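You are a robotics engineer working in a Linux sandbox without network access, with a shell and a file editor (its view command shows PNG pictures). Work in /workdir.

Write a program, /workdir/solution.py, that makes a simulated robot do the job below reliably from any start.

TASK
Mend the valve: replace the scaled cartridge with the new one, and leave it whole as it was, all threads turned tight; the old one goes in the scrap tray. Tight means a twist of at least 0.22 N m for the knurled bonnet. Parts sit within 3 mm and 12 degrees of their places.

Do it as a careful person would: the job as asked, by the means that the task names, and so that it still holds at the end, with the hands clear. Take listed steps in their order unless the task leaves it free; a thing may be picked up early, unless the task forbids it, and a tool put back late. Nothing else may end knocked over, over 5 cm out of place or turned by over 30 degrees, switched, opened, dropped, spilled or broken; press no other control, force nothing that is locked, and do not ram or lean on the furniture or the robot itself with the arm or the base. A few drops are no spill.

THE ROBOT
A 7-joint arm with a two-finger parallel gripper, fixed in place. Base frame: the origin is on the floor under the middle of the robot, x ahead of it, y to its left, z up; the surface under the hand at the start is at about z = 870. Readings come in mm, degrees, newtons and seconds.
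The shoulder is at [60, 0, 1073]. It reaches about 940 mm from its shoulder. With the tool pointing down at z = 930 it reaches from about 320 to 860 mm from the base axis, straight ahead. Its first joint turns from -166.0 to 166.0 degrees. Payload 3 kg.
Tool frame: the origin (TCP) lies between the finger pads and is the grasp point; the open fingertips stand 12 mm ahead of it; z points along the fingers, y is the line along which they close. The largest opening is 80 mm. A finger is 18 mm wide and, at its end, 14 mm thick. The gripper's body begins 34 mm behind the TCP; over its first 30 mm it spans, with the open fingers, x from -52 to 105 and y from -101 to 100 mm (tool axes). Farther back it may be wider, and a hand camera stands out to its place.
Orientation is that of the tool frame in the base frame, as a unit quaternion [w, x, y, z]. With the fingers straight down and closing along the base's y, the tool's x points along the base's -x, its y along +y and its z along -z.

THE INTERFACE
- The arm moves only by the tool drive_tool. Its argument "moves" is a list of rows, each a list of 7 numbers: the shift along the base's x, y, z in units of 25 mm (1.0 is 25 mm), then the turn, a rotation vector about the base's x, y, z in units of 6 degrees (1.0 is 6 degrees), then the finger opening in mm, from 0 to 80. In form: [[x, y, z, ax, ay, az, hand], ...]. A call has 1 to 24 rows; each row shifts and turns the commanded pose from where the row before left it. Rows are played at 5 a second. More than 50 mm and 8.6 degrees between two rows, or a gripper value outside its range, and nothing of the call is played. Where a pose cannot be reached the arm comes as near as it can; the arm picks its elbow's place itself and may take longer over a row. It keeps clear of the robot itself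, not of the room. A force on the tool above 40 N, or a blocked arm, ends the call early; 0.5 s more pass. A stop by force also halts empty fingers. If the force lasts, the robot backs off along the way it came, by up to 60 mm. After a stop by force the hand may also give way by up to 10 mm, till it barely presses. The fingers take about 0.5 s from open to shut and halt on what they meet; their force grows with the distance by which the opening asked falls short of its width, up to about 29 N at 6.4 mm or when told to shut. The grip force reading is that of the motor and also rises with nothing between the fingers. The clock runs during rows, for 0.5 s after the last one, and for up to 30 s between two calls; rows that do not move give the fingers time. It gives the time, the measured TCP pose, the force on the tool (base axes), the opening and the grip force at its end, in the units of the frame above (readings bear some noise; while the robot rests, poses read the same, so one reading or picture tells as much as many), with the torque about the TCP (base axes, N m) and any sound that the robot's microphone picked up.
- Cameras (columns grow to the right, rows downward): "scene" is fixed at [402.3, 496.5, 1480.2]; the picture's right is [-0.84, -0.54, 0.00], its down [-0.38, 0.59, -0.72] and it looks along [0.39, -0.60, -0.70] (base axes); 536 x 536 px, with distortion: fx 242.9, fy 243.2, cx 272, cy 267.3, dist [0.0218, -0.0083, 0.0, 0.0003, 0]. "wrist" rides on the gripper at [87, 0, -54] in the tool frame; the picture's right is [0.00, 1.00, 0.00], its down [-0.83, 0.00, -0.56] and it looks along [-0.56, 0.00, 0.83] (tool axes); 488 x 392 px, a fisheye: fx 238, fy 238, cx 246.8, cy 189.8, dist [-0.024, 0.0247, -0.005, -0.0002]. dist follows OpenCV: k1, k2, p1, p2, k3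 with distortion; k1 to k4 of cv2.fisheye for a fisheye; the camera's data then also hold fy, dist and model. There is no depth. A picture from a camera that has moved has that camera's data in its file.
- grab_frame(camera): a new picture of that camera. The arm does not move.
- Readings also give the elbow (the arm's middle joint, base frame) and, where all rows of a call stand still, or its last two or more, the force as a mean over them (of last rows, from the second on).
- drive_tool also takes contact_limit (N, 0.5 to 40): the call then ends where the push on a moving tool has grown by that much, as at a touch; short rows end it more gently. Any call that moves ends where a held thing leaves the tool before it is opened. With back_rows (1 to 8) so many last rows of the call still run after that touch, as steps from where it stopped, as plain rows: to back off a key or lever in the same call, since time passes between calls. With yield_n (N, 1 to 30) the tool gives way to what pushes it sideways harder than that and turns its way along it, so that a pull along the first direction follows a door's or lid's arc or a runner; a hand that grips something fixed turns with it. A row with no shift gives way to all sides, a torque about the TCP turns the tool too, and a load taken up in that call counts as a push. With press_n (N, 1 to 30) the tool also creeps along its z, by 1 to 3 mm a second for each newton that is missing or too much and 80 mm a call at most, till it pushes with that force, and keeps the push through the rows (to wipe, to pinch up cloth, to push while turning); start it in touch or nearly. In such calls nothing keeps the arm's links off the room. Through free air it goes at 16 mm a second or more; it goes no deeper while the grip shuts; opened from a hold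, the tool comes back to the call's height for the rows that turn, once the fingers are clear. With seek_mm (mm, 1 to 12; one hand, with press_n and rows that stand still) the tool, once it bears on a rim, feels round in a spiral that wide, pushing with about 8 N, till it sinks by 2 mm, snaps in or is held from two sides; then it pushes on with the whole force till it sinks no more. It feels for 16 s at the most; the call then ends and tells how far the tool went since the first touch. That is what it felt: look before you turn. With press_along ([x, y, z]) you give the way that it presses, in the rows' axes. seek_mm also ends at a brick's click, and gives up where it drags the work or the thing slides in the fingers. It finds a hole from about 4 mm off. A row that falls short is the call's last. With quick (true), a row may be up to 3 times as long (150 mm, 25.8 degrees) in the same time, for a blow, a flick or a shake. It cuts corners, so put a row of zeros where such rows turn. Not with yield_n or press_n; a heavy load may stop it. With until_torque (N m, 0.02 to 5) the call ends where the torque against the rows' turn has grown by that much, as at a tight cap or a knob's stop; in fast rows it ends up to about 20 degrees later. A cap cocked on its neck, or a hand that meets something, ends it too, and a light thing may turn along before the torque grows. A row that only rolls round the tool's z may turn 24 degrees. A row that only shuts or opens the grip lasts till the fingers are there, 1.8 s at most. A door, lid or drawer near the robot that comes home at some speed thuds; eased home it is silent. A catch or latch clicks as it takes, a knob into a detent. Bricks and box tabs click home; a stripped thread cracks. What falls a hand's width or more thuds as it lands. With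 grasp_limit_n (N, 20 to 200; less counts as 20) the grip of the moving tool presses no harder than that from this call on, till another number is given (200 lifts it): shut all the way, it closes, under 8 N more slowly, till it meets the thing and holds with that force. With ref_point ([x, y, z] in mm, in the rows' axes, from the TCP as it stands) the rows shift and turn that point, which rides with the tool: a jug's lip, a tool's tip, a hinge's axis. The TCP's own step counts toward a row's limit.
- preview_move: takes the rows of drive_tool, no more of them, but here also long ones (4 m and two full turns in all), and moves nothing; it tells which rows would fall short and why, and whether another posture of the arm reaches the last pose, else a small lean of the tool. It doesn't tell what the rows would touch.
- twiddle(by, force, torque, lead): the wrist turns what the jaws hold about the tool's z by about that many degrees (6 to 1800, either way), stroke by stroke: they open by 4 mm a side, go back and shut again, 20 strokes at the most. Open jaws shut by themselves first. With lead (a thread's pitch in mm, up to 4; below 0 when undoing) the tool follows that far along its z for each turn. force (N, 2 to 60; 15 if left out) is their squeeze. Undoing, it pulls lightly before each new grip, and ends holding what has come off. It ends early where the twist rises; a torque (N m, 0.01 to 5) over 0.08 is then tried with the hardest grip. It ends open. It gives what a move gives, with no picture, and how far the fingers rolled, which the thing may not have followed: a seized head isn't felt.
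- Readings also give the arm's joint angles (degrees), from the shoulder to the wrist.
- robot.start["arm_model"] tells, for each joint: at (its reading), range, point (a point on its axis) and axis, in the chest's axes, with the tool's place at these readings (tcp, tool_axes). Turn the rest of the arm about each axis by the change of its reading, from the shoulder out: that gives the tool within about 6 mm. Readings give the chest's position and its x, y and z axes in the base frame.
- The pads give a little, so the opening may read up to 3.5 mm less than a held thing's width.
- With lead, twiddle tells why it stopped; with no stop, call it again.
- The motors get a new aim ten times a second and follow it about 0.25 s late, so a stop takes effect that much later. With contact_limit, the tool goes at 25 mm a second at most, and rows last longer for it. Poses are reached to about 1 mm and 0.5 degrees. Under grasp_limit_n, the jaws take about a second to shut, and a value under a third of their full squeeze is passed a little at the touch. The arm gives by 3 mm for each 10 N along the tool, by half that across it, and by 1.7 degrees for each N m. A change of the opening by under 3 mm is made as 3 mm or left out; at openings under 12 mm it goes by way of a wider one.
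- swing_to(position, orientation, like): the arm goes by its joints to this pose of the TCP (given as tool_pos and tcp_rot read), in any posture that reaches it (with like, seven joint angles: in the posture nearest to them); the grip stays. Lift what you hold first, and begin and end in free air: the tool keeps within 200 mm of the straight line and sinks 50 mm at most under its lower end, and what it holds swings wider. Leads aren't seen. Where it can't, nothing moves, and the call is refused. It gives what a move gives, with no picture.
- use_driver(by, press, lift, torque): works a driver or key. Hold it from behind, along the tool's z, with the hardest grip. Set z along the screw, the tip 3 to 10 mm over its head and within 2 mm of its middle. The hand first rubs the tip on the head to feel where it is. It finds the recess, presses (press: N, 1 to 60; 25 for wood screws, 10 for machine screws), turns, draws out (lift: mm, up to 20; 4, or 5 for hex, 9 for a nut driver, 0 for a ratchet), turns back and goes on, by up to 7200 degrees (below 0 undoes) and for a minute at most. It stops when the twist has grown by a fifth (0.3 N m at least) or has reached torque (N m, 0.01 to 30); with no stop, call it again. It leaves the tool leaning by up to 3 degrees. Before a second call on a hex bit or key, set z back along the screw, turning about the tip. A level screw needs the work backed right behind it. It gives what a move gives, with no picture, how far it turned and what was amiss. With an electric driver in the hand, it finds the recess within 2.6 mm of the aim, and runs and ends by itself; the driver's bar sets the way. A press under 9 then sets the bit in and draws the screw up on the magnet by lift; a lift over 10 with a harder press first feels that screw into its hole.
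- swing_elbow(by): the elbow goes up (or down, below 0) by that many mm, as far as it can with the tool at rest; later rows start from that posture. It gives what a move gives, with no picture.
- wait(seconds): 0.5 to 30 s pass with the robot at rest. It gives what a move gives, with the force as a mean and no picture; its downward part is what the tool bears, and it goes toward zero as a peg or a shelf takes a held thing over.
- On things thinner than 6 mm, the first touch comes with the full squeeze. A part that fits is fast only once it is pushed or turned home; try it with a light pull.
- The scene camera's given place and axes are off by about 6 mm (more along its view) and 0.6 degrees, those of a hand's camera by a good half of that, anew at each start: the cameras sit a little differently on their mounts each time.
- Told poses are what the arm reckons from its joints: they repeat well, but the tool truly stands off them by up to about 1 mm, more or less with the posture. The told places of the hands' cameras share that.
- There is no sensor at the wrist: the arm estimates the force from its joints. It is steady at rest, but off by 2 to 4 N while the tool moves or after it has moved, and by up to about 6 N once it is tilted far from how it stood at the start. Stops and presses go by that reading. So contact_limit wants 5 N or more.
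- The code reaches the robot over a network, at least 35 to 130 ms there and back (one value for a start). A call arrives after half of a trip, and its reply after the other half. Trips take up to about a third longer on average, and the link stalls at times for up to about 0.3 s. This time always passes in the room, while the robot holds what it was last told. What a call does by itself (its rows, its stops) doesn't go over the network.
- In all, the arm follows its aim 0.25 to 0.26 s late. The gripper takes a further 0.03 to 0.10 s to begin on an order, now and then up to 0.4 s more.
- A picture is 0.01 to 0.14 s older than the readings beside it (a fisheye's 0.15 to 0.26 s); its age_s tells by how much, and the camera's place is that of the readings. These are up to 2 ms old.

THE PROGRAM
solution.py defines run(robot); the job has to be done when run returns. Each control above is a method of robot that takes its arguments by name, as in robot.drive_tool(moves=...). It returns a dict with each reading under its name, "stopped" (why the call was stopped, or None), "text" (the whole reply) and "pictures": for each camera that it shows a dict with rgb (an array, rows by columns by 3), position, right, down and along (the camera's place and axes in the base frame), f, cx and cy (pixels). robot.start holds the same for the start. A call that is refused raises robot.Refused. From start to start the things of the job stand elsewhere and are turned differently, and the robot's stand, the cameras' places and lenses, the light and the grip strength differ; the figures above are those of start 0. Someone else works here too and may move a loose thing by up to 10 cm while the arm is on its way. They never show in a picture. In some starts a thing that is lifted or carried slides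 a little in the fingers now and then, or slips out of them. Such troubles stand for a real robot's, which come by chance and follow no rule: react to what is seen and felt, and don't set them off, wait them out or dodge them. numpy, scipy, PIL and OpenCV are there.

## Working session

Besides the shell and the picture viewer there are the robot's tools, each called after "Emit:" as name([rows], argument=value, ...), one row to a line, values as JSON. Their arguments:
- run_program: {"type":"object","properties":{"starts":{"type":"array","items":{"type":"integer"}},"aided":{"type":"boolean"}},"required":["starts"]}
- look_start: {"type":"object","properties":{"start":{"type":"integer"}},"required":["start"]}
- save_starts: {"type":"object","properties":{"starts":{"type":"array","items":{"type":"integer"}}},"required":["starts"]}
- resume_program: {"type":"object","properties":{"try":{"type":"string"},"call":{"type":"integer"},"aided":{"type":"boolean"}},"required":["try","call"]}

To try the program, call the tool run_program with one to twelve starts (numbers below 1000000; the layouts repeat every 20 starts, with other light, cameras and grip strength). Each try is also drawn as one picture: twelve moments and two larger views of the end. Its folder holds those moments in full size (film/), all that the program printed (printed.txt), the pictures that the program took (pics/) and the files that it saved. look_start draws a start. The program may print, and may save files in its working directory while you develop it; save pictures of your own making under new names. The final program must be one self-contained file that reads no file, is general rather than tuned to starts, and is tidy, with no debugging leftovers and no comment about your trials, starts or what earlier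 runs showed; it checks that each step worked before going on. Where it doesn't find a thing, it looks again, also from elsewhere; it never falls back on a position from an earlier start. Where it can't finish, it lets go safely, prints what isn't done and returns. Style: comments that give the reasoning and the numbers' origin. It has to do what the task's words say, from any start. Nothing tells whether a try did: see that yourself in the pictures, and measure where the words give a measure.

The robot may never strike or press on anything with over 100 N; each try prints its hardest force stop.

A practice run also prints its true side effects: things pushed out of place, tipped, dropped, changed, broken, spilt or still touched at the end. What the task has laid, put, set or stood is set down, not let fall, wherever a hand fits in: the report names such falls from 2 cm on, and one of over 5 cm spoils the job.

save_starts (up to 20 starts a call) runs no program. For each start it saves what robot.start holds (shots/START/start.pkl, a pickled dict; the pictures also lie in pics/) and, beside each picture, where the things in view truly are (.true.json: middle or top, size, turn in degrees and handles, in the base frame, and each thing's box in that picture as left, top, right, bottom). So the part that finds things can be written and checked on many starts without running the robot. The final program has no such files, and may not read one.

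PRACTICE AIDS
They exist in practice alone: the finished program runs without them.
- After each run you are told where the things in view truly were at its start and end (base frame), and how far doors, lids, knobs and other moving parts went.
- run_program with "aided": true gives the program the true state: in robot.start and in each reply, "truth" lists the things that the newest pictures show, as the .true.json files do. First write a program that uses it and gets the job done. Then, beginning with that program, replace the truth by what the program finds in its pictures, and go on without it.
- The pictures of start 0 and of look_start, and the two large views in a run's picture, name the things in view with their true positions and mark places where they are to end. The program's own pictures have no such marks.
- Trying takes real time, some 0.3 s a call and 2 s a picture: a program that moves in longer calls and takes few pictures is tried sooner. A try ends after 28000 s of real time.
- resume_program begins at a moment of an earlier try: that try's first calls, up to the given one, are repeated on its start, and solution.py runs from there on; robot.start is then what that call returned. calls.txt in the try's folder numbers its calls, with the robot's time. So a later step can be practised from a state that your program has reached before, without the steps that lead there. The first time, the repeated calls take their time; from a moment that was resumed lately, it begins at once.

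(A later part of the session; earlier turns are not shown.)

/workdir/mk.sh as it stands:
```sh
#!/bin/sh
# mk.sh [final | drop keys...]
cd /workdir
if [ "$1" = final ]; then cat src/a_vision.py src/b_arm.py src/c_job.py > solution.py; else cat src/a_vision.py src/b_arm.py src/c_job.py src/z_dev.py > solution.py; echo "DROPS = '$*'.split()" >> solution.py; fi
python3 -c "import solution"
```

Emit:
run_program(starts=[10,12,18,19], aided=true)

```text
start 10: the program ran to its end; ended at 438 s after 315 calls; force stops 0; side effects: none; picture: runs/026_start10/film.png
truly, at the start (base frame, mm): new cartridge middle [509.0, 346.0, 900.0], turned -10.0 degrees; knurled bonnet middle [605.0, 225.0, 973.0], turned -90.0 degrees; scaled cartridge middle [604.0, 225.0, 972.0], turned -90.0 degrees; tray top [530.0, 459.0, 874.0], turned -78.0 degrees; shower valve middle [605.0, 225.0, 920.0], turned -90.0 degrees; stone sample middle [520.0, 69.0, 878.0], turned -96.0 degrees; scrap tray middle [530.0, 459.0, 881.0], turned -78.0 degrees; stone sample middle [521.0, -62.0, 878.0], turned -90.0 degrees
truly, at the end (base frame, mm): new cartridge middle [603.0, 225.0, 972.0], turned -90.0 degrees; knurled bonnet middle [604.0, 226.0, 973.0], turned -54.0 degrees; scaled cartridge middle [528.0, 459.0, 904.0], turned -90.0 degrees; tray top [530.0, 459.0, 874.0], turned -78.0 degrees; shower valve middle [604.0, 226.0, 920.0], turned -91.0 degrees; canvas drop cloth middle [717.0, 445.0, 891.0], its own corners [[695.0, 453.0, 872.0], [773.0, 321.0, 871.0], [711.0, 394.0, 928.0], [612.0, 581.0, 872.0]], 17% lying open; scrap tray middle [530.0, 459.0, 881.0], turned -78.0 degrees; stone sample middle [520.0, 69.0, 878.0], turned -96.0 degrees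; island cabinet drawer middle [631.0, 450.0, 740.0], slid to 0.0 (shut 0.0, open 400.0); stone sample middle [521.0, -62.0, 878.0], turned -90.0 degrees; shower valve leaflet middle [924.0, 468.0, 1003.0], turned -97.0 degrees; flood light head middle [758.0, -95.0, 1023.0], turned to 0.0 degrees (shut 0.0, open 60.0)
truly, parts that move: flood light head turns from 0 (shut) to 60 (open) degrees: 0 at the start, 0 to 0 on the way, 0 at the end; island cabinet drawer slides from 0 (shut) to 400 (open) mm: 0 at the start, 0 to 0 on the way, 0 at the end; drawer cabinet drawer slides from 0 (shut) to 400 (open) mm: 0 at the start, 0 to 0 on the way, 0 at the end; flood light switch turns from 0 (shut) to 50 (open) degrees: -0 at the start, -0 to -0 on the way, -0 at the end
DROP N40:346
Trouble: the part slipped out of the fingers.
The bonnet is tight, at 0.40 N m.
The valve is mended.

start 12: the program ran to its end; ended at 394 s after 306 calls; force stops 0; side effects: none; picture: runs/026_start12/film.png
truly, at the start (base frame, mm): new cartridge middle [450.0, 257.0, 900.0], turned -66.0 degrees; knurled bonnet middle [605.0, 125.0, 973.0], turned -90.0 degrees; scaled cartridge middle [604.0, 125.0, 972.0], turned -90.0 degrees; tray top [558.0, 311.0, 874.0], turned -93.0 degrees; stone sample middle [520.0, -30.0, 878.0], turned -96.0 degrees; stone sample middle [521.0, -162.0, 878.0], turned -90.0 degrees; shower valve middle [605.0, 125.0, 920.0], turned -90.0 degrees; flood light head middle [758.0, -194.0, 1023.0], turned to 0.0 degrees (shut 0.0, open 60.0); cup hinge middle [520.0, -138.0, 725.0], turned 13.0 degrees
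truly, at the end (base frame, mm): new cartridge middle [603.0, 126.0, 972.0], turned -89.0 degrees; knurled bonnet middle [604.0, 126.0, 973.0], turned -42.0 degrees; scaled cartridge middle [556.0, 313.0, 904.0], turned 180.0 degrees; tray top [558.0, 311.0, 874.0], turned -93.0 degrees; shower valve middle [604.0, 126.0, 920.0], turned -90.0 degrees; scrap tray middle [558.0, 311.0, 881.0], turned -93.0 degrees; canvas drop cloth middle [717.0, 345.0, 891.0], its own corners [[694.0, 353.0, 872.0], [772.0, 221.0, 871.0], [711.0, 295.0, 928.0], [612.0, 481.0, 872.0]], 17% lying open; stone sample middle [520.0, -30.0, 878.0], turned -96.0 degrees; island cabinet drawer middle [631.0, 350.0, 740.0], slid to 0.0 (shut 0.0, open 400.0); shower valve leaflet middle [935.0, 359.0, 1003.0], turned -92.0 degrees; flood light head middle [758.0, -194.0, 1023.0], turned to 0.0 degrees (shut 0.0, open 60.0)
truly, parts that move: flood light head turns from 0 (shut) to 60 (open) degrees: 0 at the start, 0 to 0 on the way, 0 at the end; island cabinet drawer slides from 0 (shut) to 400 (open) mm: 0 at the start, 0 to 0 on the way, 0 at the end; drawer cabinet drawer slides from 0 (shut) to 400 (open) mm: 0 at the start, 0 to 0 on the way, 0 at the end
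DROP N120:257
Trouble: the part slipped out of the fingers.
The bonnet is tight, at 0.42 N m.
The valve is mended.

start 18: the program ran to its end; ended at 445 s after 349 calls; force stops 0; side effects: none; picture: runs/026_start18/film.png
truly, at the start (base frame, mm): new cartridge middle [654.0, 309.0, 900.0], turned -55.0 degrees; knurled bonnet middle [655.0, 125.0, 973.0], turned -90.0 degrees; scaled cartridge middle [654.0, 125.0, 972.0], turned -90.0 degrees; tray top [558.0, 405.0, 874.0], turned -85.0 degrees; shower valve middle [655.0, 125.0, 920.0], turned -90.0 degrees; stone sample middle [570.0, -31.0, 878.0], turned -96.0 degrees; scrap tray middle [558.0, 405.0, 881.0], turned -85.0 degrees; stone sample middle [571.0, -162.0, 878.0], turned -90.0 degrees; canvas drop cloth middle [767.0, 345.0, 891.0], its own corners [[745.0, 353.0, 872.0], [823.0, 221.0, 871.0], [761.0, 294.0, 928.0], [662.0, 481.0, 872.0]], 17% lying open
truly, at the end (base frame, mm): new cartridge middle [654.0, 126.0, 972.0], turned -90.0 degrees; knurled bonnet middle [655.0, 126.0, 973.0], turned 92.0 degrees; scaled cartridge middle [558.0, 405.0, 904.0], turned -105.0 degrees; tray top [558.0, 405.0, 874.0], turned -85.0 degrees; shower valve middle [655.0, 126.0, 920.0], turned -90.0 degrees; canvas drop cloth middle [767.0, 345.0, 891.0], its own corners [[745.0, 353.0, 872.0], [823.0, 221.0, 871.0], [761.0, 294.0, 928.0], [662.0, 481.0, 872.0]], 17% lying open; stone sample middle [570.0, -31.0, 878.0], turned -96.0 degrees; scrap tray middle [558.0, 405.0, 881.0], turned -85.0 degrees; island cabinet drawer middle [681.0, 350.0, 740.0], slid to 0.0 (shut 0.0, open 400.0); shower valve leaflet middle [981.0, 324.0, 1003.0], turned -83.0 degrees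; stone sample middle [571.0, -162.0, 878.0], turned -90.0 degrees; flood light head middle [808.0, -195.0, 1023.0], turned to 0.0 degrees (shut 0.0, open 60.0)
truly, parts that move: flood light head turns from 0 (shut) to 60 (open) degrees: 0 at the start, 0 to 0 on the way, 0 at the end; island cabinet drawer slides from 0 (shut) to 400 (open) mm: 0 at the start, 0 to 0 on the way, 0 at the end; drawer cabinet drawer slides from 0 (shut) to 400 (open) mm: 0 at the start, 0 to 0 on the way, 0 at the end; flood light switch turns from 0 (shut) to 50 (open) degrees: -0 at the start, -0 to -0 on the way, -0 at the end
DROP N40:309
Trouble: the part slipped out of the fingers.
DROP N41:309
Trouble: the part slipped out of the fingers.
The bonnet is tight, at 0.44 N m.
The valve is mended.

start 19: the program ran to its end; ended at 419 s after 295 calls; force stops 0; side effects: none; picture: runs/026_start19/film.png
truly, at the start (base frame, mm): new cartridge middle [567.0, 228.0, 900.0], turned -169.0 degrees; knurled bonnet middle [655.0, 125.0, 973.0], turned -90.0 degrees; scaled cartridge middle [654.0, 125.0, 972.0], turned -90.0 degrees; tray top [575.0, 390.0, 874.0], turned -79.0 degrees
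truly, at the end (base frame, mm): new cartridge middle [653.0, 125.0, 972.0], turned -90.0 degrees; knurled bonnet middle [655.0, 125.0, 973.0], turned 94.0 degrees; scaled cartridge middle [574.0, 390.0, 904.0], turned -89.0 degrees; tray top [575.0, 390.0, 874.0], turned -79.0 degrees; shower valve middle [655.0, 125.0, 920.0], turned -90.0 degrees; canvas drop cloth middle [767.0, 345.0, 891.0], its own corners [[745.0, 353.0, 872.0], [823.0, 221.0, 871.0], [761.0, 294.0, 928.0], [662.0, 481.0, 872.0]], 17% lying open; stone sample middle [570.0, -31.0, 878.0], turned -96.0 degrees; scrap tray middle [575.0, 390.0, 881.0], turned -79.0 degrees; shower valve leaflet middle [986.0, 305.0, 1003.0], turned -91.0 degrees; island cabinet drawer middle [681.0, 350.0, 740.0], slid to 0.0 (shut 0.0, open 400.0); stone sample middle [571.0, -162.0, 878.0], turned -90.0 degrees
truly, parts that move: flood light head turns from 0 (shut) to 60 (open) degrees: 0 at the start, 0 to 0 on the way, 0 at the end; island cabinet drawer slides from 0 (shut) to 400 (open) mm: 0 at the start, 0 to 0 on the way, 0 at the end; drawer cabinet drawer slides from 0 (shut) to 400 (open) mm: 0 at the start, 0 to 0 on the way, 0 at the end; flood light switch turns from 0 (shut) to 50 (open) degrees: -0 at the start, -0 to -0 on the way, -0 at the end
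DROP B60:228
Trouble: the part slipped out of the fingers.
The bonnet is tight, at 0.34 N m.
The valve is mended.
```

```bash
cd /workdir; ./mk.sh; echo ok
```

```text
ok
```

Emit:
run_program(starts=[2,13], aided=true)

```text
start 2: the program ran to its end; ended at 381 s after 288 calls; force stops 0; side effects: none; picture: runs/027_start2/film.png
truly, at the start (base frame, mm): new cartridge middle [530.0, 326.0, 900.0], turned 5.0 degrees; knurled bonnet middle [605.0, 225.0, 973.0], turned -90.0 degrees; scaled cartridge middle [604.0, 225.0, 972.0], turned -90.0 degrees; tray top [508.0, 466.0, 874.0], turned -84.0 degrees
truly, at the end (base frame, mm): new cartridge middle [604.0, 225.0, 972.0], turned -89.0 degrees; knurled bonnet middle [605.0, 226.0, 973.0], turned 141.0 degrees; scaled cartridge middle [508.0, 469.0, 904.0], turned -165.0 degrees; tray top [508.0, 466.0, 874.0], turned -84.0 degrees; shower valve middle [605.0, 226.0, 920.0], turned -90.0 degrees; canvas drop cloth middle [717.0, 445.0, 891.0], its own corners [[695.0, 453.0, 872.0], [773.0, 321.0, 871.0], [711.0, 394.0, 928.0], [612.0, 581.0, 872.0]], 17% lying open; stone sample middle [520.0, 69.0, 878.0], turned -96.0 degrees; scrap tray middle [508.0, 466.0, 881.0], turned -84.0 degrees; shower valve leaflet middle [938.0, 405.0, 1003.0], turned -93.0 degrees; island cabinet drawer middle [631.0, 450.0, 740.0], slid to 0.0 (shut 0.0, open 400.0); flood light head middle [758.0, -95.0, 1023.0], turned to 0.0 degrees (shut 0.0, open 60.0)
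truly, parts that move: flood light head turns from 0 (shut) to 60 (open) degrees: 0 at the start, 0 to 0 on the way, 0 at the end; island cabinet drawer slides from 0 (shut) to 400 (open) mm: 0 at the start, 0 to 0 on the way, 0 at the end; drawer cabinet drawer slides from 0 (shut) to 400 (open) mm: 0 at the start, 0 to 0 on the way, 0 at the end
Trouble: the part slipped out of the fingers.
The bonnet is tight, at 0.55 N m.
The valve is mended.

start 13: the program ran to its end; ended at 638 s after 455 calls; force stops 1, the hardest at 40 N; side effects: flood head was changed; picture: runs/027_start13/film.png
truly, at the start (base frame, mm): new cartridge middle [519.0, 241.0, 900.0], turned -103.0 degrees; knurled bonnet middle [605.0, 125.0, 973.0], turned -90.0 degrees; scaled cartridge middle [604.0, 125.0, 972.0], turned -90.0 degrees; tray top [502.0, 380.0, 874.0], turned -89.0 degrees; stone sample middle [521.0, -162.0, 878.0], turned -90.0 degrees; stone sample middle [520.0, -30.0, 878.0], turned -96.0 degrees; flood light head middle [758.0, -194.0, 1023.0], turned to 0.0 degrees (shut 0.0, open 60.0); shower valve middle [605.0, 125.0, 920.0], turned -90.0 degrees
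truly, at the end (base frame, mm): new cartridge middle [603.0, 126.0, 972.0], turned -91.0 degrees; knurled bonnet middle [605.0, 126.0, 973.0], turned -56.0 degrees; scaled cartridge middle [496.0, 381.0, 904.0], turned -167.0 degrees; tray top [497.0, 380.0, 874.0], turned -90.0 degrees; shower valve middle [605.0, 126.0, 920.0], turned -90.0 degrees; canvas drop cloth middle [717.0, 345.0, 891.0], its own corners [[694.0, 353.0, 872.0], [772.0, 221.0, 871.0], [711.0, 294.0, 928.0], [612.0, 481.0, 872.0]], 17% lying open; stone sample middle [520.0, -30.0, 878.0], turned -96.0 degrees; scrap tray middle [497.0, 380.0, 881.0], turned -90.0 degrees; island cabinet drawer middle [631.0, 350.0, 740.0], slid to 0.0 (shut 0.0, open 400.0); shower valve leaflet middle [939.0, 321.0, 1003.0], turned -93.0 degrees; stone sample middle [521.0, -162.0, 878.0], turned -90.0 degrees
truly, parts that move: flood light head turns from 0 (shut) to 60 (open) degrees: 0 at the start, 0 to 39.8 on the way, 39.8 at the end; island cabinet drawer slides from 0 (shut) to 400 (open) mm: 0 at the start, 0 to 0 on the way, 0 at the end; drawer cabinet drawer slides from 0 (shut) to 400 (open) mm: 0 at the start, 0 to 0 on the way, 0 at the end; flood light switch turns from 0 (shut) to 50 (open) degrees: -0 at the start, -0 to -0 on the way, -0 at the end
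Trouble: the part slipped out of the fingers.
Trouble: the fingers met something at the new cartridge.
Trouble: stopped in row 2: the force on the tool passed its limit at 40 N (the readings are from after the stop); the commanded pose is now the measured one.
Trouble: the part slipped out of the fingers.
The bonnet is tight, at 0.72 N m.
The valve is mended.
```

```bash
cd /workdir && ls && wc -l src/*.py && cat lg.sh mk.sh
```

```text
a.png
aided.py
b.png
body.py
exp1.py
g1.py
g2.py
g3.py
geo.py
handv.py
lg.sh
lib.py
m_scene0.png
m_scene1.png
m_wrist0.png
m_wrist1.png
mk.sh
mont.py
mounts.pkl
pics
runs
shots
solution.py
src
src_v1
src_v2
start0
t1.py
t10.py
t11.py
t12.py
t13.py
t14.py
t15.py
t16.py
t17.py
t18.py
t19.py
t2.py
t20.py
t21.py
t22.py
t3.py
t4.py
t5.py
t6.py
t7.py
t8.py
t9.py
tab.py
  571 src/a_vision.py
  162 src/b_arm.py
  706 src/c_job.py
  116 src/z_dev.py
 1555 total
#!/bin/sh
# lg.sh run 'from' 'to' : compact log excerpt
awk "/$2/,/$3/" runs/$1/log.txt | sed -E 's/, /,/g; s/stopped in row/STOP/; s/: the .*//' | cut -c1-${4:-170}
#!/bin/sh
# mk.sh [final | drop keys...]
cd /workdir
if [ "$1" = final ]; then cat src/a_vision.py src/b_arm.py src/c_job.py > solution.py; else cat src/a_vision.py src/b_arm.py src/c_job.py src/z_dev.py > solution.py; echo "DROPS = '$*'.split()" >> solution.py; fi
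python3 -c "import solution"
```

```bash
cd /workdir && cat src/a_vision.py
```

```text
"""Replace the scaled cartridge of a shower valve with the new one.

The bonnet is unscrewed and parked on the bench, the old cartridge goes into
the scrap tray, the new one goes into the valve with its lug in the slot, and
the bonnet is screwed back on until the wrist feels it tight.

All things are found with the wrist camera, by fitting the outlines of
cylinders to edges in its pictures. Every step begins by looking and ends with
a check, so a step that went wrong (a part was moved, or slipped) is simply
begun again. Units are mm, degrees, N and N m.
"""
from collections import namedtuple
from contextlib import suppress
from itertools import islice

import cv2
import numpy as np
from scipy import ndimage
from scipy.optimize import least_squares
from scipy.spatial.transform import Rotation


# ---------------------------------------------------------------- geometry

def unit(vectors):
    return vectors / (np.linalg.norm(vectors, axis=-1, keepdims=True) + 1e-9)


def wrap(angle):
    return (angle + 180) % 360 - 180


def spin(x=0.0, y=0.0, z=0.0):
    """The matrix of a rotation vector."""
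    return Rotation.from_rotvec([x, y, z], degrees=True).as_matrix()


def rotation_vector(matrix):
    return Rotation.from_matrix(matrix).as_rotvec(degrees=True)


def bearing(vector):
    return np.degrees(np.arctan2(vector[1], vector[0]))


def apart(a, b):
    """The distance between two places, seen from above."""
    return np.hypot(a[0] - b[0], a[1] - b[1])


def grid(*axes):
    return np.stack(np.meshgrid(*axes, indexing="ij"), -1).reshape(-1, len(axes))


class Pose:
    """A rigid frame. `pose @ other` chains frames or carries points out of it."""

    def __init__(self, at=(0, 0, 0), axes=np.eye(3)):
        self.at = np.array(at, float)
        self.axes = axes

    def __matmul__(self, other):
        if isinstance(other, Pose):
            return Pose(self @ other.at, self.axes @ other.axes)
        return np.asarray(other, float) @ self.axes.T + self.at

    def inverse(self):
        return Pose(-self.at @ self.axes, self.axes.T)

    def shifted(self, x=0.0, y=0.0, z=0.0):
        return Pose(self.at + (x, y, z), self.axes)

    def at_height(self, z):
        return self.shifted(z=z - self.at[2])

    @property
    def yaw(self):
        return bearing(self.axes[:, 0])

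    @property
    def lean(self):
        """The angle between the frame's z and straight up."""
        return np.degrees(np.arccos(np.clip(self.axes[2, 2], -1, 1)))


# ------------------------------------------------------------------- parts
# Sizes were measured on the parts, from pictures and by touch. A part's frame
# has its origin in the middle of its underside, z up along its axis, and x
# towards the key: the cartridge's lug, or the valve's slot and blue pipe.

BENCH = 870.0           # height of the bench top, as the task gives it
NECK_TOP = BENCH + 106  # rim of the valve's bore
CARTRIDGE_SEAT = BENCH + 72   # underside of a cartridge that is fully home
BONNET_SEAT = BENCH + 89      # underside of the bonnet when it is tight
PITCH = 2.0             # of the bonnet's thread
THREAD = 4 * 360.0      # from where the thread takes to the seat
SLEEVE_Z = 53.0         # the pipes' coloured sleeves, above the bench
SLEEVE_FROM, SLEEVE_TO = 77.1, 115.2    # and from the valve's axis
BODY_TOP, STEM_TOP = 42.0, 61.0         # of a cartridge
STEM_WIDTH = 10.0       # its square stem: 8.5 across the flats, 12 across the corners
TRAY_SIZE = (130.0, 75.0)
TRAY_FLOOR, TRAY_RIM = BENCH + 4, BENCH + 22
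# A part that is let go at this lean settles on the nearest face; it would
# take twice as much to make it tip the other way.
SETTLES = 16

# A cylinder from end `a` to end `b`. `channel` is the picture channel in which
# its edges are sought, and `edges` says which of them show there:
#   "outer"  the silhouette          "crown"  only its arc at end b
#   "band"   the side's outline      "rim"    the whole circle at end b
#   "ring"   the circle at end b, where the side faces the eye
Drum = namedtuple("Drum", "a b radius edges channel")

VALVE = (Drum((SLEEVE_FROM, 0, SLEEVE_Z), (SLEEVE_TO, 0, SLEEVE_Z), 7.8, "band", "blue"),
         Drum((-SLEEVE_FROM, 0, SLEEVE_Z), (-SLEEVE_TO, 0, SLEEVE_Z), 7.8, "band", "red"))
CLOSED_VALVE = VALVE + (Drum((0, 0, 89), (0, 0, 117), 25.3, "crown", "rgb"),)

# `marks` are details that tell a part's top from its underside. `height` is
# that of its body, and `length` includes the stem; `hold` is the height at
# which the jaws best take the body.
Part = namedtuple("Part", "name body marks radius height length hold")
STEM = Drum((0, 0, BODY_TOP), (0, 0, STEM_TOP), 5.0, "outer", "rgb")
O_RING = Drum((0, 0, 8), (0, 0, 9), 17.7, "ring", "line")
SCALE = Drum((0, 0, BODY_TOP - 1), (0, 0, BODY_TOP), 17.0, "rim", "rgb")      # a white crust on the top
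HOLE = Drum((0, 0, 27), (0, 0, 28), 8.6, "rim", "rgb")
BORE = Drum((0, 0, 1), (0, 0, 0), 21.5, "rim", "rgb")
# A cartridge's ends are chamfered by 1 mm.
NEW = Part("new cartridge", Drum((0, 0, 1), (0, 0, BODY_TOP - 1), 17.5, "outer", "blue"),
           (STEM, O_RING), 17.5, BODY_TOP, STEM_TOP, 32.0)
OLD = Part("old cartridge", Drum((0, 0, 1), (0, 0, BODY_TOP - 0.5), 17.6, "outer", "rgb"),
           (STEM, O_RING, SCALE), 17.5, BODY_TOP, STEM_TOP, 32.0)
BONNET = Part("bonnet", Drum((0, 0, 0), (0, 0, 28), 25.3, "outer", "rgb"), (HOLE, BORE), 25.4, 28.0, 28.0, 14.0)


def middle(part, pose):
    return pose @ (0, 0, part.height / 2)


def hull(part, pose):
    """Points on a part's two rims and at its tip."""
    turns = np.radians(np.arange(0, 360, 20))
    rims = [(part.radius * np.cos(turn), part.radius * np.sin(turn), z) for turn in turns for z in (0, part.height)]
    return pose @ [*rims, (0, 0, part.length)]


def at_rest(part, pose, floor):
    """A pose that nearly stands or lies on a floor, made to do so exactly."""
    lean = 90 * round(pose.lean / 90)
    if abs(pose.lean - lean) > SETTLES or hull(part, pose)[:, 2].min() > floor + 6:
        return pose
    level = Pose(middle(part, pose), spin(z=bearing(pose.axes[:, 2])) @ spin(y=lean)) @ Pose((0, 0, -part.height / 2))
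    return level.shifted(z=floor - hull(part, level)[:, 2].min())


def tray_rim(tray, inset):
    """Points all round the tray's rim, so far inside its outer edge."""
    points = grid(np.linspace(-1, 1, 21), np.linspace(-1, 1, 13))
    points = points[abs(points).max(1) == 1] * (np.array(TRAY_SIZE) / 2 - inset)
    return tray.at_height(TRAY_RIM) @ np.pad(points, ((0, 0), (0, 1)))


def outline(drum, eyes, spacing):
    """Points on a drum's edges as seen from each eye, all in the part's frame.

    Returns the points, the edge's direction at each, and which of them show.
    """
    a, b = np.array(drum.a, float), np.array(drum.b, float)
    axis = unit(b - a)
    first = unit(np.cross(axis, (0, 1, 0)))
    angles = np.linspace(0, 2 * np.pi, int(2 * np.pi * drum.radius / spacing) + 6, endpoint=False)
    ring = np.outer(np.cos(angles), first) + np.outer(np.sin(angles), np.cross(axis, first))
    side = (eyes - a) @ ring.T > drum.radius
    # A line on the side is lost where that is seen at a grazing angle.
    square = (eyes - a) @ ring.T > drum.radius + 0.3 * np.linalg.norm(eyes - a, axis=1, keepdims=True)
    pieces = []
    for end, outward in ((a, -1), (b, 1)):
        face = (outward * (eyes - end) @ axis > 0)[:, None] & np.ones_like(side)
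        shows = {"outer": side != face, "crown": face & ~side & (outward > 0),
                 "band": side, "rim": face & (outward > 0), "ring": square & (outward > 0)}[drum.edges]
        pieces.append((end + drum.radius * ring, np.cross(axis, ring), shows))
    if drum.edges in ("outer", "band"):
        # The two lines along which the line of sight grazes the side.
        radial = eyes - a - np.outer((eyes - a) @ axis, axis)
        cosine = np.minimum(drum.radius / (np.linalg.norm(radial, axis=1, keepdims=True) + 1e-9), 1)
        count = int(np.linalg.norm(b - a) / spacing)
        line = a + np.outer((np.arange(count) + 0.5) / count, b - a)
        for sign in (-1, 1):
            graze = cosine * unit(radial) + sign * np.sqrt(1 - cosine ** 2) * np.cross(axis, unit(radial))
            pieces.append((line + drum.radius * graze[:, None], axis, np.tile(cosine < 1, count)))
    points = [np.broadcast_to(p, shows.shape + (3,)) for p, _, shows in pieces]
    ways = [np.broadcast_to(w, shows.shape + (3,)) for _, w, shows in pieces]
    return np.concatenate(points, 1), np.concatenate(ways, 1), np.hstack([p[2] for p in pieces])


# ------------------------------------------------------------------ vision

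def sample(image, pixels):
    """Interpolated values of an image with channels, at (column, row) pixels."""
    where = [pixels[..., 1], pixels[..., 0]]
    return np.stack([ndimage.map_coordinates(image[..., c], where, order=1, mode="nearest")
                     for c in range(image.shape[2])], -1)


class View:
    """A picture of the wrist's fisheye camera, with its place."""

    def __init__(self, picture, mount):
        told = Pose(picture["position"], np.array([picture[k] for k in ("right", "down", "along")]).T)
        self.pose = told @ mount
        self.focus = np.array([picture["f"], picture["fy"]])
        self.centre = np.array([picture["cx"], picture["cy"]])
        self.lens = np.r_[1, picture["dist"]]
        self.rgb = picture["rgb"].astype(np.float32)
        red, green, blue = cv2.split(self.rgb)
        # Linear in the colours, so that blur does not shift an edge. In "blue"
        # and "red" the thing is brighter than wood, brass and copper.
        self.channels = {"rgb": self.rgb, "blue": (blue - red)[..., None],
                         "red": (red - 2 * green)[..., None], "line": self.rgb.max(-1, keepdims=True)}
        # Masks by colour ratios, which hold in any brightness; the small
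        # offsets keep out the grain of dark places.
        red, green, blue = cv2.split(cv2.GaussianBlur(self.rgb, (0, 0), 0.8))
        self.blue = (blue > 1.35 * red + 8) & (blue > 1.15 * green + 4)
        self.red = (red > 1.75 * green + 8) & (red > 1.6 * blue + 8) & (green < 1.35 * blue + 8)
        self.brass = (blue < 0.55 * red) & ~self.red | (green > 235)    # it may glare
        # The room shows inside the lens's circle and above the gripper's body.
        rows, columns = red.shape
        self.open = np.zeros(red.shape, np.uint8)
        cv2.circle(self.open, np.int32(self.centre), int(1.03 * self.focus[0]), 1, -1)
        cv2.rectangle(self.open, (0, 0), (columns - 1, rows - 1), 0, 5)
        self.open[int(0.85 * rows):] = 0

    def hide(self, corners):
        """Leave out what lies behind a convex body close to the camera."""
        cv2.fillConvexPoly(self.open, cv2.convexHull(np.int32(self.project(corners))), 0)

    def project(self, points, correction=Pose()):
        local = (self.pose @ correction).inverse() @ points
        angle = np.arctan2(np.hypot(local[..., 0], local[..., 1]), local[..., 2])
        radius = angle * np.polyval(self.lens[::-1], angle ** 2)
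        return self.centre + self.focus * unit(local[..., :2]) * radius[..., None]

    def on_plane(self, pixels, height):
        """Where the pixels' rays meet a level plane; far away if they do not."""
        offset = (np.asarray(pixels, float) - self.centre) / self.focus
        angles = np.linspace(0, 1.5, 300)
        angle = np.interp(np.linalg.norm(offset, axis=-1, keepdims=True),
                          angles * np.polyval(self.lens[::-1], angles ** 2), angles)
        rays = np.concatenate([unit(offset) * np.sin(angle), np.cos(angle)], -1) @ self.pose.axes.T
        return self.pose.at + rays * (height - self.pose.at[2]) / np.minimum(rays[..., 2:], -0.01)

    def shows(self, pixels):
        return ndimage.map_coordinates(self.open, [pixels[..., 1], pixels[..., 0]], order=0) > 0

    def trace(self, drum, pose, spacing, shifts=np.zeros((1, 3))):
        """A drum's outline for each shift of its part: points in the part's
        frame, their pixels, the outward normals there, and which are in view."""
        points, ways, shown = outline(drum, pose.inverse() @ (self.pose.at - shifts), spacing)
        pixels = self.project(pose @ points + shifts[:, None])
        normals = unit(self.project(pose @ (points + 0.1 * ways) + shifts[:, None]) - pixels)
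        normals = normals[..., ::-1] * (1, -1)
        inner = self.project(pose @ (np.add(drum.a, drum.b) / 2) + shifts[:, None])
        normals *= np.sign(np.sum((pixels - inner) * normals, -1, keepdims=True))
        return points, pixels, normals, shown & self.shows(pixels)

    def step_across(self, channel, pixels, normals, half):
        """How much a channel falls across pixels; for "rgb" how much it changes,
        and for "line" how much darker it is there than to both sides."""
        image = self.channels[channel]
        if channel == "line":
            sides = np.minimum(sample(image, pixels - 3 * normals), sample(image, pixels + 3 * normals))
            return (sides - sample(image, pixels))[..., 0]
        change = sample(image, pixels - half * normals) - sample(image, pixels + half * normals)
        return np.linalg.norm(change, axis=-1) if channel == "rgb" else change[..., 0]

    def score(self, drum, pose, shifts, reach=2.0):
        """From 0 to 1, how well a drum's outline lies within `reach` pixels of
        edges, for each shift."""
        _, pixels, normals, shown = self.trace(drum, pose, 10.0, shifts)
        across = self.step_across(drum.channel, pixels, normals, reach)
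        along = self.step_across(drum.channel, pixels, normals[..., ::-1] * (1, -1), reach)
        return np.sum(np.clip((across - abs(along)) / 40, 0, 1) * shown, 1) / np.maximum(shown.sum(1), 12)

    def find_edges(self, channel, pixels, normals, reach):
        """The offset of the best edge along each normal, and a weight for it."""
        offsets = np.arange(-reach - 0.5, reach + 0.6, 0.5)
        normals = normals[:, None]
        steps = self.step_across(channel, pixels[:, None] + offsets[:, None] * normals, normals, 0.5)
        best = 1 + np.argmax(steps[:, 1:-1] * (1 - 0.4 * (offsets[1:-1] / reach) ** 2), 1)
        before, peak, after = (steps[np.arange(len(best)), best + k] for k in (-1, 0, 1))
        # Grain makes steps of up to 6 grey levels; a clear edge has 20 or more.
        found = (peak >= np.maximum(before, after)) & (peak > 6)
        between = 0.25 * (before - after) / np.minimum(before - 2 * peak + after, -1e-6)
        # The parts are darker than the bench, whose light spills 0.3 px over them.
        return found * (offsets[best] + between + 0.3), found * np.minimum(peak / 20, 1)


# `support` is the share of the outline that lies on a clear edge.
Fit = namedtuple("Fit", "pose support correction")


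def fit(drums, pose, views, spread, pivot=None, reaches=(5, 3, 2), mount_spread=(0,) * 6):
    """Move a part's pose until its outline lies on the edges in the views.

    `spread` says how far it is expected to shift along and turn about the axes
    of `pivot` (0: not at all), and `mount_spread` the same for the camera on
    its mount. `reaches` are the pixels searched on each side, round by round.
    """
    pivot = pivot or Pose(pose.at)
    local = pivot.inverse() @ pose
    spread = np.array([*spread, *mount_spread], float)
    free = spread > 0

    def unpack(x):
        d = np.zeros(12)
        d[free] = x * spread[free]
        return pivot @ Pose(d[:3], spin(*d[3:6])) @ local, Pose(d[6:9], spin(*d[9:]))

    def misses(x):
        moved, correction = unpack(x)
        return np.concatenate([np.sum((view.project(moved @ points, correction) - edges) * normals, 1)
                               for view, points, edges, normals, _ in matches])

    def cost(x):
        # Edges that belong to something else count no more than a near miss.
        miss = misses(x)
        return np.r_[weights * miss / np.hypot(1, 2 * miss / reach), x]

    x = np.zeros(free.sum())
    for reach in reaches:
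        moved, correction = unpack(x)
        matches = []
        for view in views:
            for drum in drums:
                points, _, normals, shown = view.trace(drum, moved, 3.0)
                points, normals = points[shown], normals[shown]
                pixels = view.project(moved @ points, correction)
                offsets, weights = view.find_edges(drum.channel, pixels, normals, reach)
                matches.append((view, points, pixels + offsets[:, None] * normals, normals, weights))
        weights = np.concatenate([match[-1] for match in matches])
        x = least_squares(cost, x, max_nfev=15).x
    moved, correction = unpack(x)
    # A few points at the picture's border must not pass for a whole outline.
    return Fit(moved, np.sum(weights * (abs(misses(x)) < 1.2)) / max(len(weights), 24), correction)


def blobs(mask, least):
    """The pixels of each patch of a mask that has at least so many."""
    count, labels = cv2.connectedComponents(mask.astype(np.uint8))
    sizes = np.bincount(labels.ravel())
    return [np.argwhere(labels == k)[:, ::-1] for k in range(1, count) if sizes[k] >= least]


def find_valve(view):
    """The valve's pose, from a blue and a red sleeve the right distance apart."""
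    blue, red = ([view.on_plane(blob.mean(0), BENCH + SLEEVE_Z) for blob in blobs(mask, 12)]
                 for mask in (view.blue, view.red))
    fits = []
    for cold in blue:
        for hot in red:
            # The bonnet may hide a part of the far sleeve, hence the wide margin.
            if abs(apart(cold, hot) - SLEEVE_FROM - SLEEVE_TO) < 28 and apart(cold, (0, 0)) < 1000:
                guess = Pose((cold + hot) / 2, spin(z=bearing(cold - hot))).at_height(BENCH)
                fits.append(fit(VALVE, guess, [view], (10, 10, 0, 0, 0, 5), reaches=(9, 6, 3, 2)))
    best = max(fits, key=lambda found: found.support, default=None)
    return best.pose if best and best.support > 0.55 else None


def calibrate(pictures, valve):
    """Fit the valve's pose and the camera's mount to pictures at several headings.

    An offset of the camera turns with the hand and the valve does not, which
    tells the two apart.
    """
    # Each picture alone shows the valve displaced by the camera's offset,
    # which can reach 10 mm: too far for the edges of all to be matched at once.
    shifts = grid(np.arange(-24, 25, 2.0), np.arange(-24, 25, 2.0), np.arange(-15, 16, 3.0))
    equations, displacements = [], []
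    for picture in pictures:
        view = View(picture, Pose())
        shift = shifts[np.argmax(sum(view.score(drum, valve, shifts) for drum in CLOSED_VALVE))]
        alone = fit(CLOSED_VALVE, valve.shifted(*shift), [view], (3, 3, 3, 0, 0, 2))
        equations.append(np.hstack([np.eye(3, 2), -view.pose.axes]))
        displacements.append(alone.pose.at - valve.at)
    x, y, *offset = np.linalg.lstsq(np.vstack(equations), np.hstack(displacements), rcond=None)[0]
    found = fit(CLOSED_VALVE, valve.shifted(x, y), [View(picture, Pose(offset)) for picture in pictures],
                (5, 5, 0, 0, 0, 3), reaches=(6, 4, 2, 2), mount_spread=(3, 3, 3, 0.35, 0.35, 0.35))
    return found._replace(correction=Pose(offset) @ found.correction)


def find_tray(view):
    """The tray's pose, with x along it: the red patch that has its size."""
    for blob in blobs(view.red, 150):
        places = view.on_plane(blob, TRAY_RIM - 3)[:, :2].astype(np.float32)
        centre, sides, angle = cv2.minAreaRect(places)
        if np.all(abs(np.sort(sides)[::-1] - TRAY_SIZE) < 14):
            return Pose((*centre, TRAY_FLOOR), spin(z=angle + 90 * (sides[1] > sides[0])))
    return None


def tray_is_at(view, tray):
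    """Whether the tray is still there, from a view that may show only some of it."""
    pixels = view.project(tray_rim(tray, 9))
    red = sample(view.red[..., None].astype(float), pixels[view.shows(pixels)])
    return len(red) > 15 and red.mean() > 0.85


def cartridge_in(view, valve):
    """The cartridge whose top shows in the valve. None if there is only brass:
    the bonnet is on, or the bore is empty."""
    ring = [(13 * np.cos(turn), 13 * np.sin(turn), BODY_TOP) for turn in np.arange(0, 6.2, 0.2)]
    red, _, blue = np.median(sample(view.rgb, view.project(valve.at_height(CARTRIDGE_SEAT) @ ring)), 0)
    # Blue over red is 0.35 for brass, 0.85 for the scale and 2.7 for the new plastic.
    return NEW if blue > 1.5 * red else OLD if blue > 0.6 * red else None


def height_on_valve(view, valve, part, seat):
    """How far above its seat a part stands in or on the valve, to 2 mm; None
    if it does not. Only the far edge of its top is sure to show."""
    drums = [part.body._replace(edges="crown", channel="rgb"), *([HOLE] if part is BONNET else [])]
    fits = [fit(drums, valve.at_height(seat + z), [view], (0.7, 0.7, 3, 0, 0, 0), reaches=(3, 2))
            for z in range(0, 16, 4)]
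    found = max(fits, key=lambda one: one.support)
    return found.pose.at[2] - seat if found.support > 0.4 else None


def coloured_like(view, part):
    return view.blue if part is NEW else view.brass if part is BONNET else ~(view.blue | view.red)


def change(view, earlier):
    """From 0 to 1, how much each pixel's tint differs from a picture taken at
    the same pose. Unlike the brightness, the tint ignores shadows."""
    logs = (np.log(cv2.GaussianBlur(one.rgb, (0, 0), 1) + 10) for one in (view, earlier))
    now, then = (log[..., 1:] - log[..., :1] for log in logs)
    now -= np.median(now - then, axis=(0, 1))
    # Poses repeat to a pixel, so only what exceeds the neighbours counts.
    around = np.ones((3, 3))
    excess = np.maximum(now - cv2.dilate(then, around), cv2.erode(then, around) - now).max(-1)
    # Grain gives 0.02, and the old cartridge on wood 0.15.
    return np.clip((excess - 0.02) / 0.1, 0, 1)


def leads(part, views, earlier, centre):
    """Places where several wide views agree that a part may be, the likeliest first."""
    places = disc(centre, 440, 5, BENCH + np.arange(16, 130, 8))
    places = places[apart(places.T, (0, 0)) < 860]
    pixels = [view.project(places) for view in views]
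    # Blue is sign enough for the new cartridge; the others look too much like wood.
    signs = [coloured_like(view, part) * view.open * (1.0 if part is NEW else change(view, then))
             for view, then in zip(views, earlier)]
    while True:
        votes = np.prod([sample(cv2.GaussianBlur(sign, (0, 0), 6)[..., None], where)[:, 0] + 0.05
                         for sign, where in zip(signs, pixels)], 0)
        best = np.argmax(votes)
        if votes[best] < 0.003:     # more than one view alone can give
            return
        yield places[best]
        for sign, where in zip(signs, pixels):
            cv2.circle(sign, np.int32(where[best]), 18, 0, -1)      # a part's size from up there


def disc(centre, radius, step, heights):
    """Places on a grid within a circle, at some heights."""
    steps = np.arange(-radius, radius + 1, step)
    places = grid(steps + centre[0], steps + centre[1], heights)
    return places[apart(places.T, centre) <= radius]


def guesses(views, part, leans, middles, reach):
    """Rough poses of a part with one of some leans and its middle at one of
    some places: the best first, and each unlike those before."""
    for view in views:
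        share = cv2.blur(coloured_like(view, part).astype(np.float32), (15, 15))
        middles = middles[sample(share[..., None], view.project(middles))[:, 0] > 0.4]
    if not len(middles):
        return
    poses = [Pose(axes=spin(z=yaw) @ spin(y=lean)) @ Pose((0, 0, -part.height / 2))
             for lean in leans for yaw in range(0, 360, 15 if lean % 180 else 360)]
    axes = np.array([pose.axes[:, 2] for pose in poses])
    scores = np.array([sum(view.score(part.body, pose, middles, reach) for view in views) for pose in poses])
    while scores.max() > 0:
        which, where = np.unravel_index(np.argmax(scores), scores.shape)
        yield poses[which].shifted(*middles[where])
        scores[np.ix_(abs(axes @ axes[which]) > 0.9, np.linalg.norm(middles - middles[where], axis=1) < 10)] = 0


def fit_either_way(views, part, pose, spread, reaches):
    """Fit a part's body, then its marks too, as it is and turned end for end."""
    centre = Pose((0, 0, part.height / 2))
    pose = fit([part.body], pose, views, spread, pose @ centre, reaches).pose
    return [fit([part.body, *part.marks], one, views, spread, one @ centre, (4, 3, 2))
            for one in (pose, pose @ Pose((0, 0, part.height), spin(y=180)))]


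def find_standing(view, part, place):
    """The pose of a part that still stands upright at about a place, from one view."""
    rough = guesses([view], part, [0], disc(place, 18, 3, [place[2]]), 2)
    fits = [fit([part.body], pose, [view], (4, 4, 1, 0, 0, 0)) for pose in islice(rough, 3)]
    best = max(fits, key=lambda found: found.support, default=None)
    return best.pose if best and best.support > 0.52 else None


def find_fallen(views, part, place, floor):
    """The pose of a part that lies near a place in any way, with its middle
    above the height `floor`, from views on all sides of it."""
    heights = max(place[2], floor) + np.arange(-24, 25, 6)
    rough = guesses(views, part, range(0, 91, 18), disc(place, 24, 4, heights[heights > floor]), 3)
    fits = [found for pose in islice(rough, 8)
            for found in fit_either_way(views, part, pose, (5, 5, 5, 15, 15, 0), (6, 4, 3))
            if middle(part, found.pose)[2] > floor]
    best = max(fits, key=lambda found: found.support, default=None)
    return best.pose if best and best.support > 0.4 else None


def find_key(view, pose):
    """The upright new cartridge's pose, turned so that x points to its lug.

    A white stripe on the top marks the lug. Returns None if it does not show.
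    """
    angles = np.arange(360.0)
    radii, turns = np.meshgrid(np.arange(9.5, 16, 1.0), np.radians(angles), indexing="ij")
    points = pose @ np.stack([radii * np.cos(turns), radii * np.sin(turns), np.full_like(radii, BODY_TOP)], -1)
    whiteness = sample(view.rgb, view.project(points)).min(-1)
    # The stem, whose end may glint, hides what lies behind it.
    hidden = np.zeros(radii.shape, bool)
    for height in np.linspace(BODY_TOP, STEM_TOP, 6):
        hidden |= np.linalg.norm(view.project(points) - view.project(pose @ (0, 0, height)), axis=-1) \
            < 7 * view.focus[0] / np.linalg.norm(pose @ (0, 0, height) - view.pose.at)
    profile = np.sum((whiteness - np.median(whiteness)) * ~hidden, 0) / np.maximum(np.sum(~hidden, 0), 2)
    # The stripe is 3 mm wide: about 14 degrees of this ring.
    ridge = ndimage.gaussian_filter1d(profile, 4, mode="wrap") - ndimage.gaussian_filter1d(profile, 20, mode="wrap")
    best = np.argmax(ridge)
    rival = ridge[abs(wrap(angles - best)) > 30].max()
    if ridge[best] < max(12, 2 * rival):
        return None
    return pose @ Pose(axes=spin(z=angles[best]))


class Clutter:
    """A map of where the bench is not bare, from one view."""

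    CELL = 4.0

    def __init__(self, view, centre):
        steps = np.arange(-440, 441, self.CELL)
        self.corner = centre[:2] + steps[0]
        self.places = grid(steps + centre[0], steps + centre[1], [BENCH]).reshape(len(steps), len(steps), 3)
        pixels = view.project(self.places)
        # The tint does not depend on light and shade; the median wipes out
        # grain and thin lines such as joints in the top.
        colour = cv2.medianBlur(sample(view.rgb, pixels), 5) + 8
        tint = np.log(colour[..., 0] / colour[..., 2])
        # Most of what lies round the valve is bench, so that gives the bench's tint.
        tint -= np.median(tint[np.linalg.norm(self.places - centre, axis=-1) < 200])
        # Stone, cloth and paper are greyer than wood, but so is wood in glare.
        self.map = (tint < np.where(colour[..., 0] > 255, -0.22, -0.10)) | (tint > 0.18) | ~view.shows(pixels)
        # The tray and the new cartridge are kept track of by themselves.
        tracked = cv2.dilate((view.blue | view.red).astype(np.float32), np.ones((7, 7)))
        self.map &= sample(tracked[..., None], pixels)[..., 0] < 0.5

    def under(self, points):
        """Which of the points lie over clutter."""
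        cells = (points[:, :2] - self.corner) / self.CELL
        return ndimage.map_coordinates(self.map, cells.T, order=0, cval=1)

    def mark(self, place, radius):
        self.map |= apart(self.places.T, place).T < radius

    def room(self):
        """For each place of the map, its distance from the nearest clutter."""
        return ndimage.distance_transform_edt(~self.map) * self.CELL
```

```bash
cd /workdir && cat src/b_arm.py
```

```text
# --------------------------------------------------------------------- arm

class Mishap(Exception):
    """A step did not work out and has to be begun again."""


DOWN = np.diag([-1.0, 1.0, -1.0])   # the tool's axes, pointing down at heading 0
FINGER_WIDTH = 18.0
SWING = 135.0   # the hand turns this far to either side of its easy heading


def hand(at, heading, tilt=0.0):
    """A tool pose: pointing down, turned about the vertical by `heading`, and
    tilted about the line of the jaws (above 0 lifts the camera's side)."""
    return Pose(at, spin(z=heading) @ DOWN @ spin(y=tilt))


def easy_heading(at):
    """The heading at which the last joint stands in the middle of its range."""
    return bearing(at) + 45


def heading_of(tool):
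    """A tool pose's heading, counted the way round that the last joint allows."""
    easy = easy_heading(tool.at)
    return easy + wrap(bearing(tool.axes[:, 1]) - 90 - easy)


def strain(tool):
    return abs(heading_of(tool) - easy_heading(tool.at))


def within_reach(place, height):
    """The point at a height over a place, drawn towards the robot as far as the
    arm needs; it reaches 860 mm near the bench, and less the higher it is."""
    reach = 850 - 0.33 * (height - BENCH)
    return np.array([*np.multiply(place[:2], min(1, reach / apart(place, (0, 0)))), height])


def between(start, end, step, turn):
    """Tool poses all along a straight way, at most `step` mm and `turn` degrees apart."""
    ends = np.array([[*p.at, heading_of(p), *rotation_vector(hand(p.at, heading_of(p)).axes.T @ p.axes)]
                     for p in (start, end)])
    shift, turned = (np.linalg.norm(change) for change in np.split(ends[1] - ends[0], [3]))
    return [Pose(row[:3], spin(z=row[3]) @ DOWN @ spin(*row[4:]))
            for row in np.linspace(*ends, int(max(shift / step, turned / turn)) + 2)]


def finger_points(opening):
    """The corners of each finger in the tool frame, from the sizes in the task."""
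    return np.array([[(x, side * (opening / 2 + out), z) for x in (-FINGER_WIDTH / 2, FINGER_WIDTH / 2)
                      for out, z in ((0, 12), (14, 12), (26, -20), (0, -20))] for side in (-1, 1)])


def hand_points(opening):
    """Points on the hand and the wrist in the tool frame."""
    body = grid(np.linspace(-52, 52, 7), np.linspace(-101, 101, 15), [-34, -64, -94])
    camera = grid([70, 88, 105], [-25, 0, 25], [-54, -85])
    wrist = [(55 * np.cos(turn), 55 * np.sin(turn), z) for turn in np.arange(0, 6.2, 0.52) for z in (-130, -170, -210)]
    return np.vstack([body, camera, wrist, *finger_points(opening)])


class Arm:
    """Turns poses into rows for drive_tool, and watches the grip."""

    def __init__(self, robot):
        self.robot = robot
        self.reading = robot.start
        self.opening = 80.0
        self.gripped = None     # width of what the jaws hold

    @property
    def pose(self):
        w, x, y, z = self.reading["tcp_rot"]
        return Pose(self.reading["tool_pos"], Rotation.from_quat([x, y, z, w]).as_matrix())

    def rows(self, steps):
        """Steps (shift, rotation vector) in the units of drive_tool."""
        return [[float(v) for v in (*np.divide(step[:3], 25), *np.divide(step[3:], 6), self.opening)]
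                for step in steps]

    def play(self, steps, **stops):
        """Play steps. False if one of `stops` ended them."""
        for first in range(0, len(steps), 24):
            self.reading = self.robot.drive_tool(moves=self.rows(steps[first:first + 24]), **stops)
            if self.gripped and self.reading["grip_width"] < self.gripped - 5:
                self.gripped = None
                raise Mishap("the part slipped out of the fingers")
            if self.reading["stopped"]:
                if not stops:
                    raise Mishap(self.reading["stopped"])
                return False
        return True

    def way(self, targets, step, turn):
        """Steps through some tool poses, of at most `step` mm and `turn` degrees."""
        poses = [self.pose]
        for target in targets:
            poses += between(poses[-1], target, step, turn)[1:]
        return [(*b.at - a.at, *rotation_vector(b.axes @ a.axes.T)) for a, b in zip(poses, poses[1:])]

    def reaches(self, *targets):
        return "would fall short" not in self.robot.preview_move(moves=self.rows(self.way(targets, 150, 20)))

    def goto(self, *targets, step=45.0):
        # The arm lags its aim, and the pictures lag the arm: end on a still row.
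        self.play(self.way(targets, step, 8) + [np.zeros(6)])
        miss = targets[-1].inverse() @ self.pose
        if np.linalg.norm(miss.at) > 8 or np.linalg.norm(rotation_vector(miss.axes)) > 5:
            raise Mishap("the arm fell short of its aim")

    def settle(self, target, point=(0, 0, 0)):
        """Go to a pose, and correct it for a point of the tool. About half of
        the error is play in the joints, which changes with the next move."""
        self.goto(target, step=20)
        self.play([(*(target @ point - self.pose @ point) / 2, 0, 0, 0)])

    def feel_down(self, height, step=1.5):
        """Sink to a height of the TCP, or until something bears the tool.

        The force reading is noisy, so a touch counts only if a second push
        gains no ground.
        """
        for _ in range(6):
            before = self.pose.at[2]
            count = int(abs(before - height) / step) + 1
            if self.play([(0, 0, (height - before) / count, 0, 0, 0)] * count, contact_limit=6):
                break
            if before - self.pose.at[2] < 0.7:
                break

    def rise(self, by, step=10.0, rest=0):
        """Shift the aim up (or down). Against something fixed, that is a push."""
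        count = int(abs(by) / step) + 1
        self.play([(0, 0, by / count, 0, 0, 0)] * count + [np.zeros(6)] * rest)

    def roll(self, by, step=23.9, rest=0, **stops):
        """Turn about the vertical through the TCP; returns how far it went."""
        before = heading_of(self.pose)
        count = int(abs(by) / step - 1e-6) + 1
        self.play([(0, 0, 0, 0, 0, by / count)] * count + [np.zeros(6)] * rest, **stops)
        return heading_of(self.pose) - before

    def open(self, opening):
        self.gripped = None
        self.opening = opening
        self.play([np.zeros(6)] * 2)

    def grip(self, width):
        """Shut the jaws on something of a known width."""
        self.opening = 0.0
        self.play([np.zeros(6)] * 2)
        if abs(self.reading["grip_width"] - width) > 3.6:    # the pads give by up to 3.5 mm
            raise Mishap("the jaws did not close on the part")
        self.gripped = self.reading["grip_width"]

    def load(self):
        """The upward force on the tool, as a mean over some still rows."""
        self.play([np.zeros(6)] * 3)
        return self.reading["mean force"][2]
```

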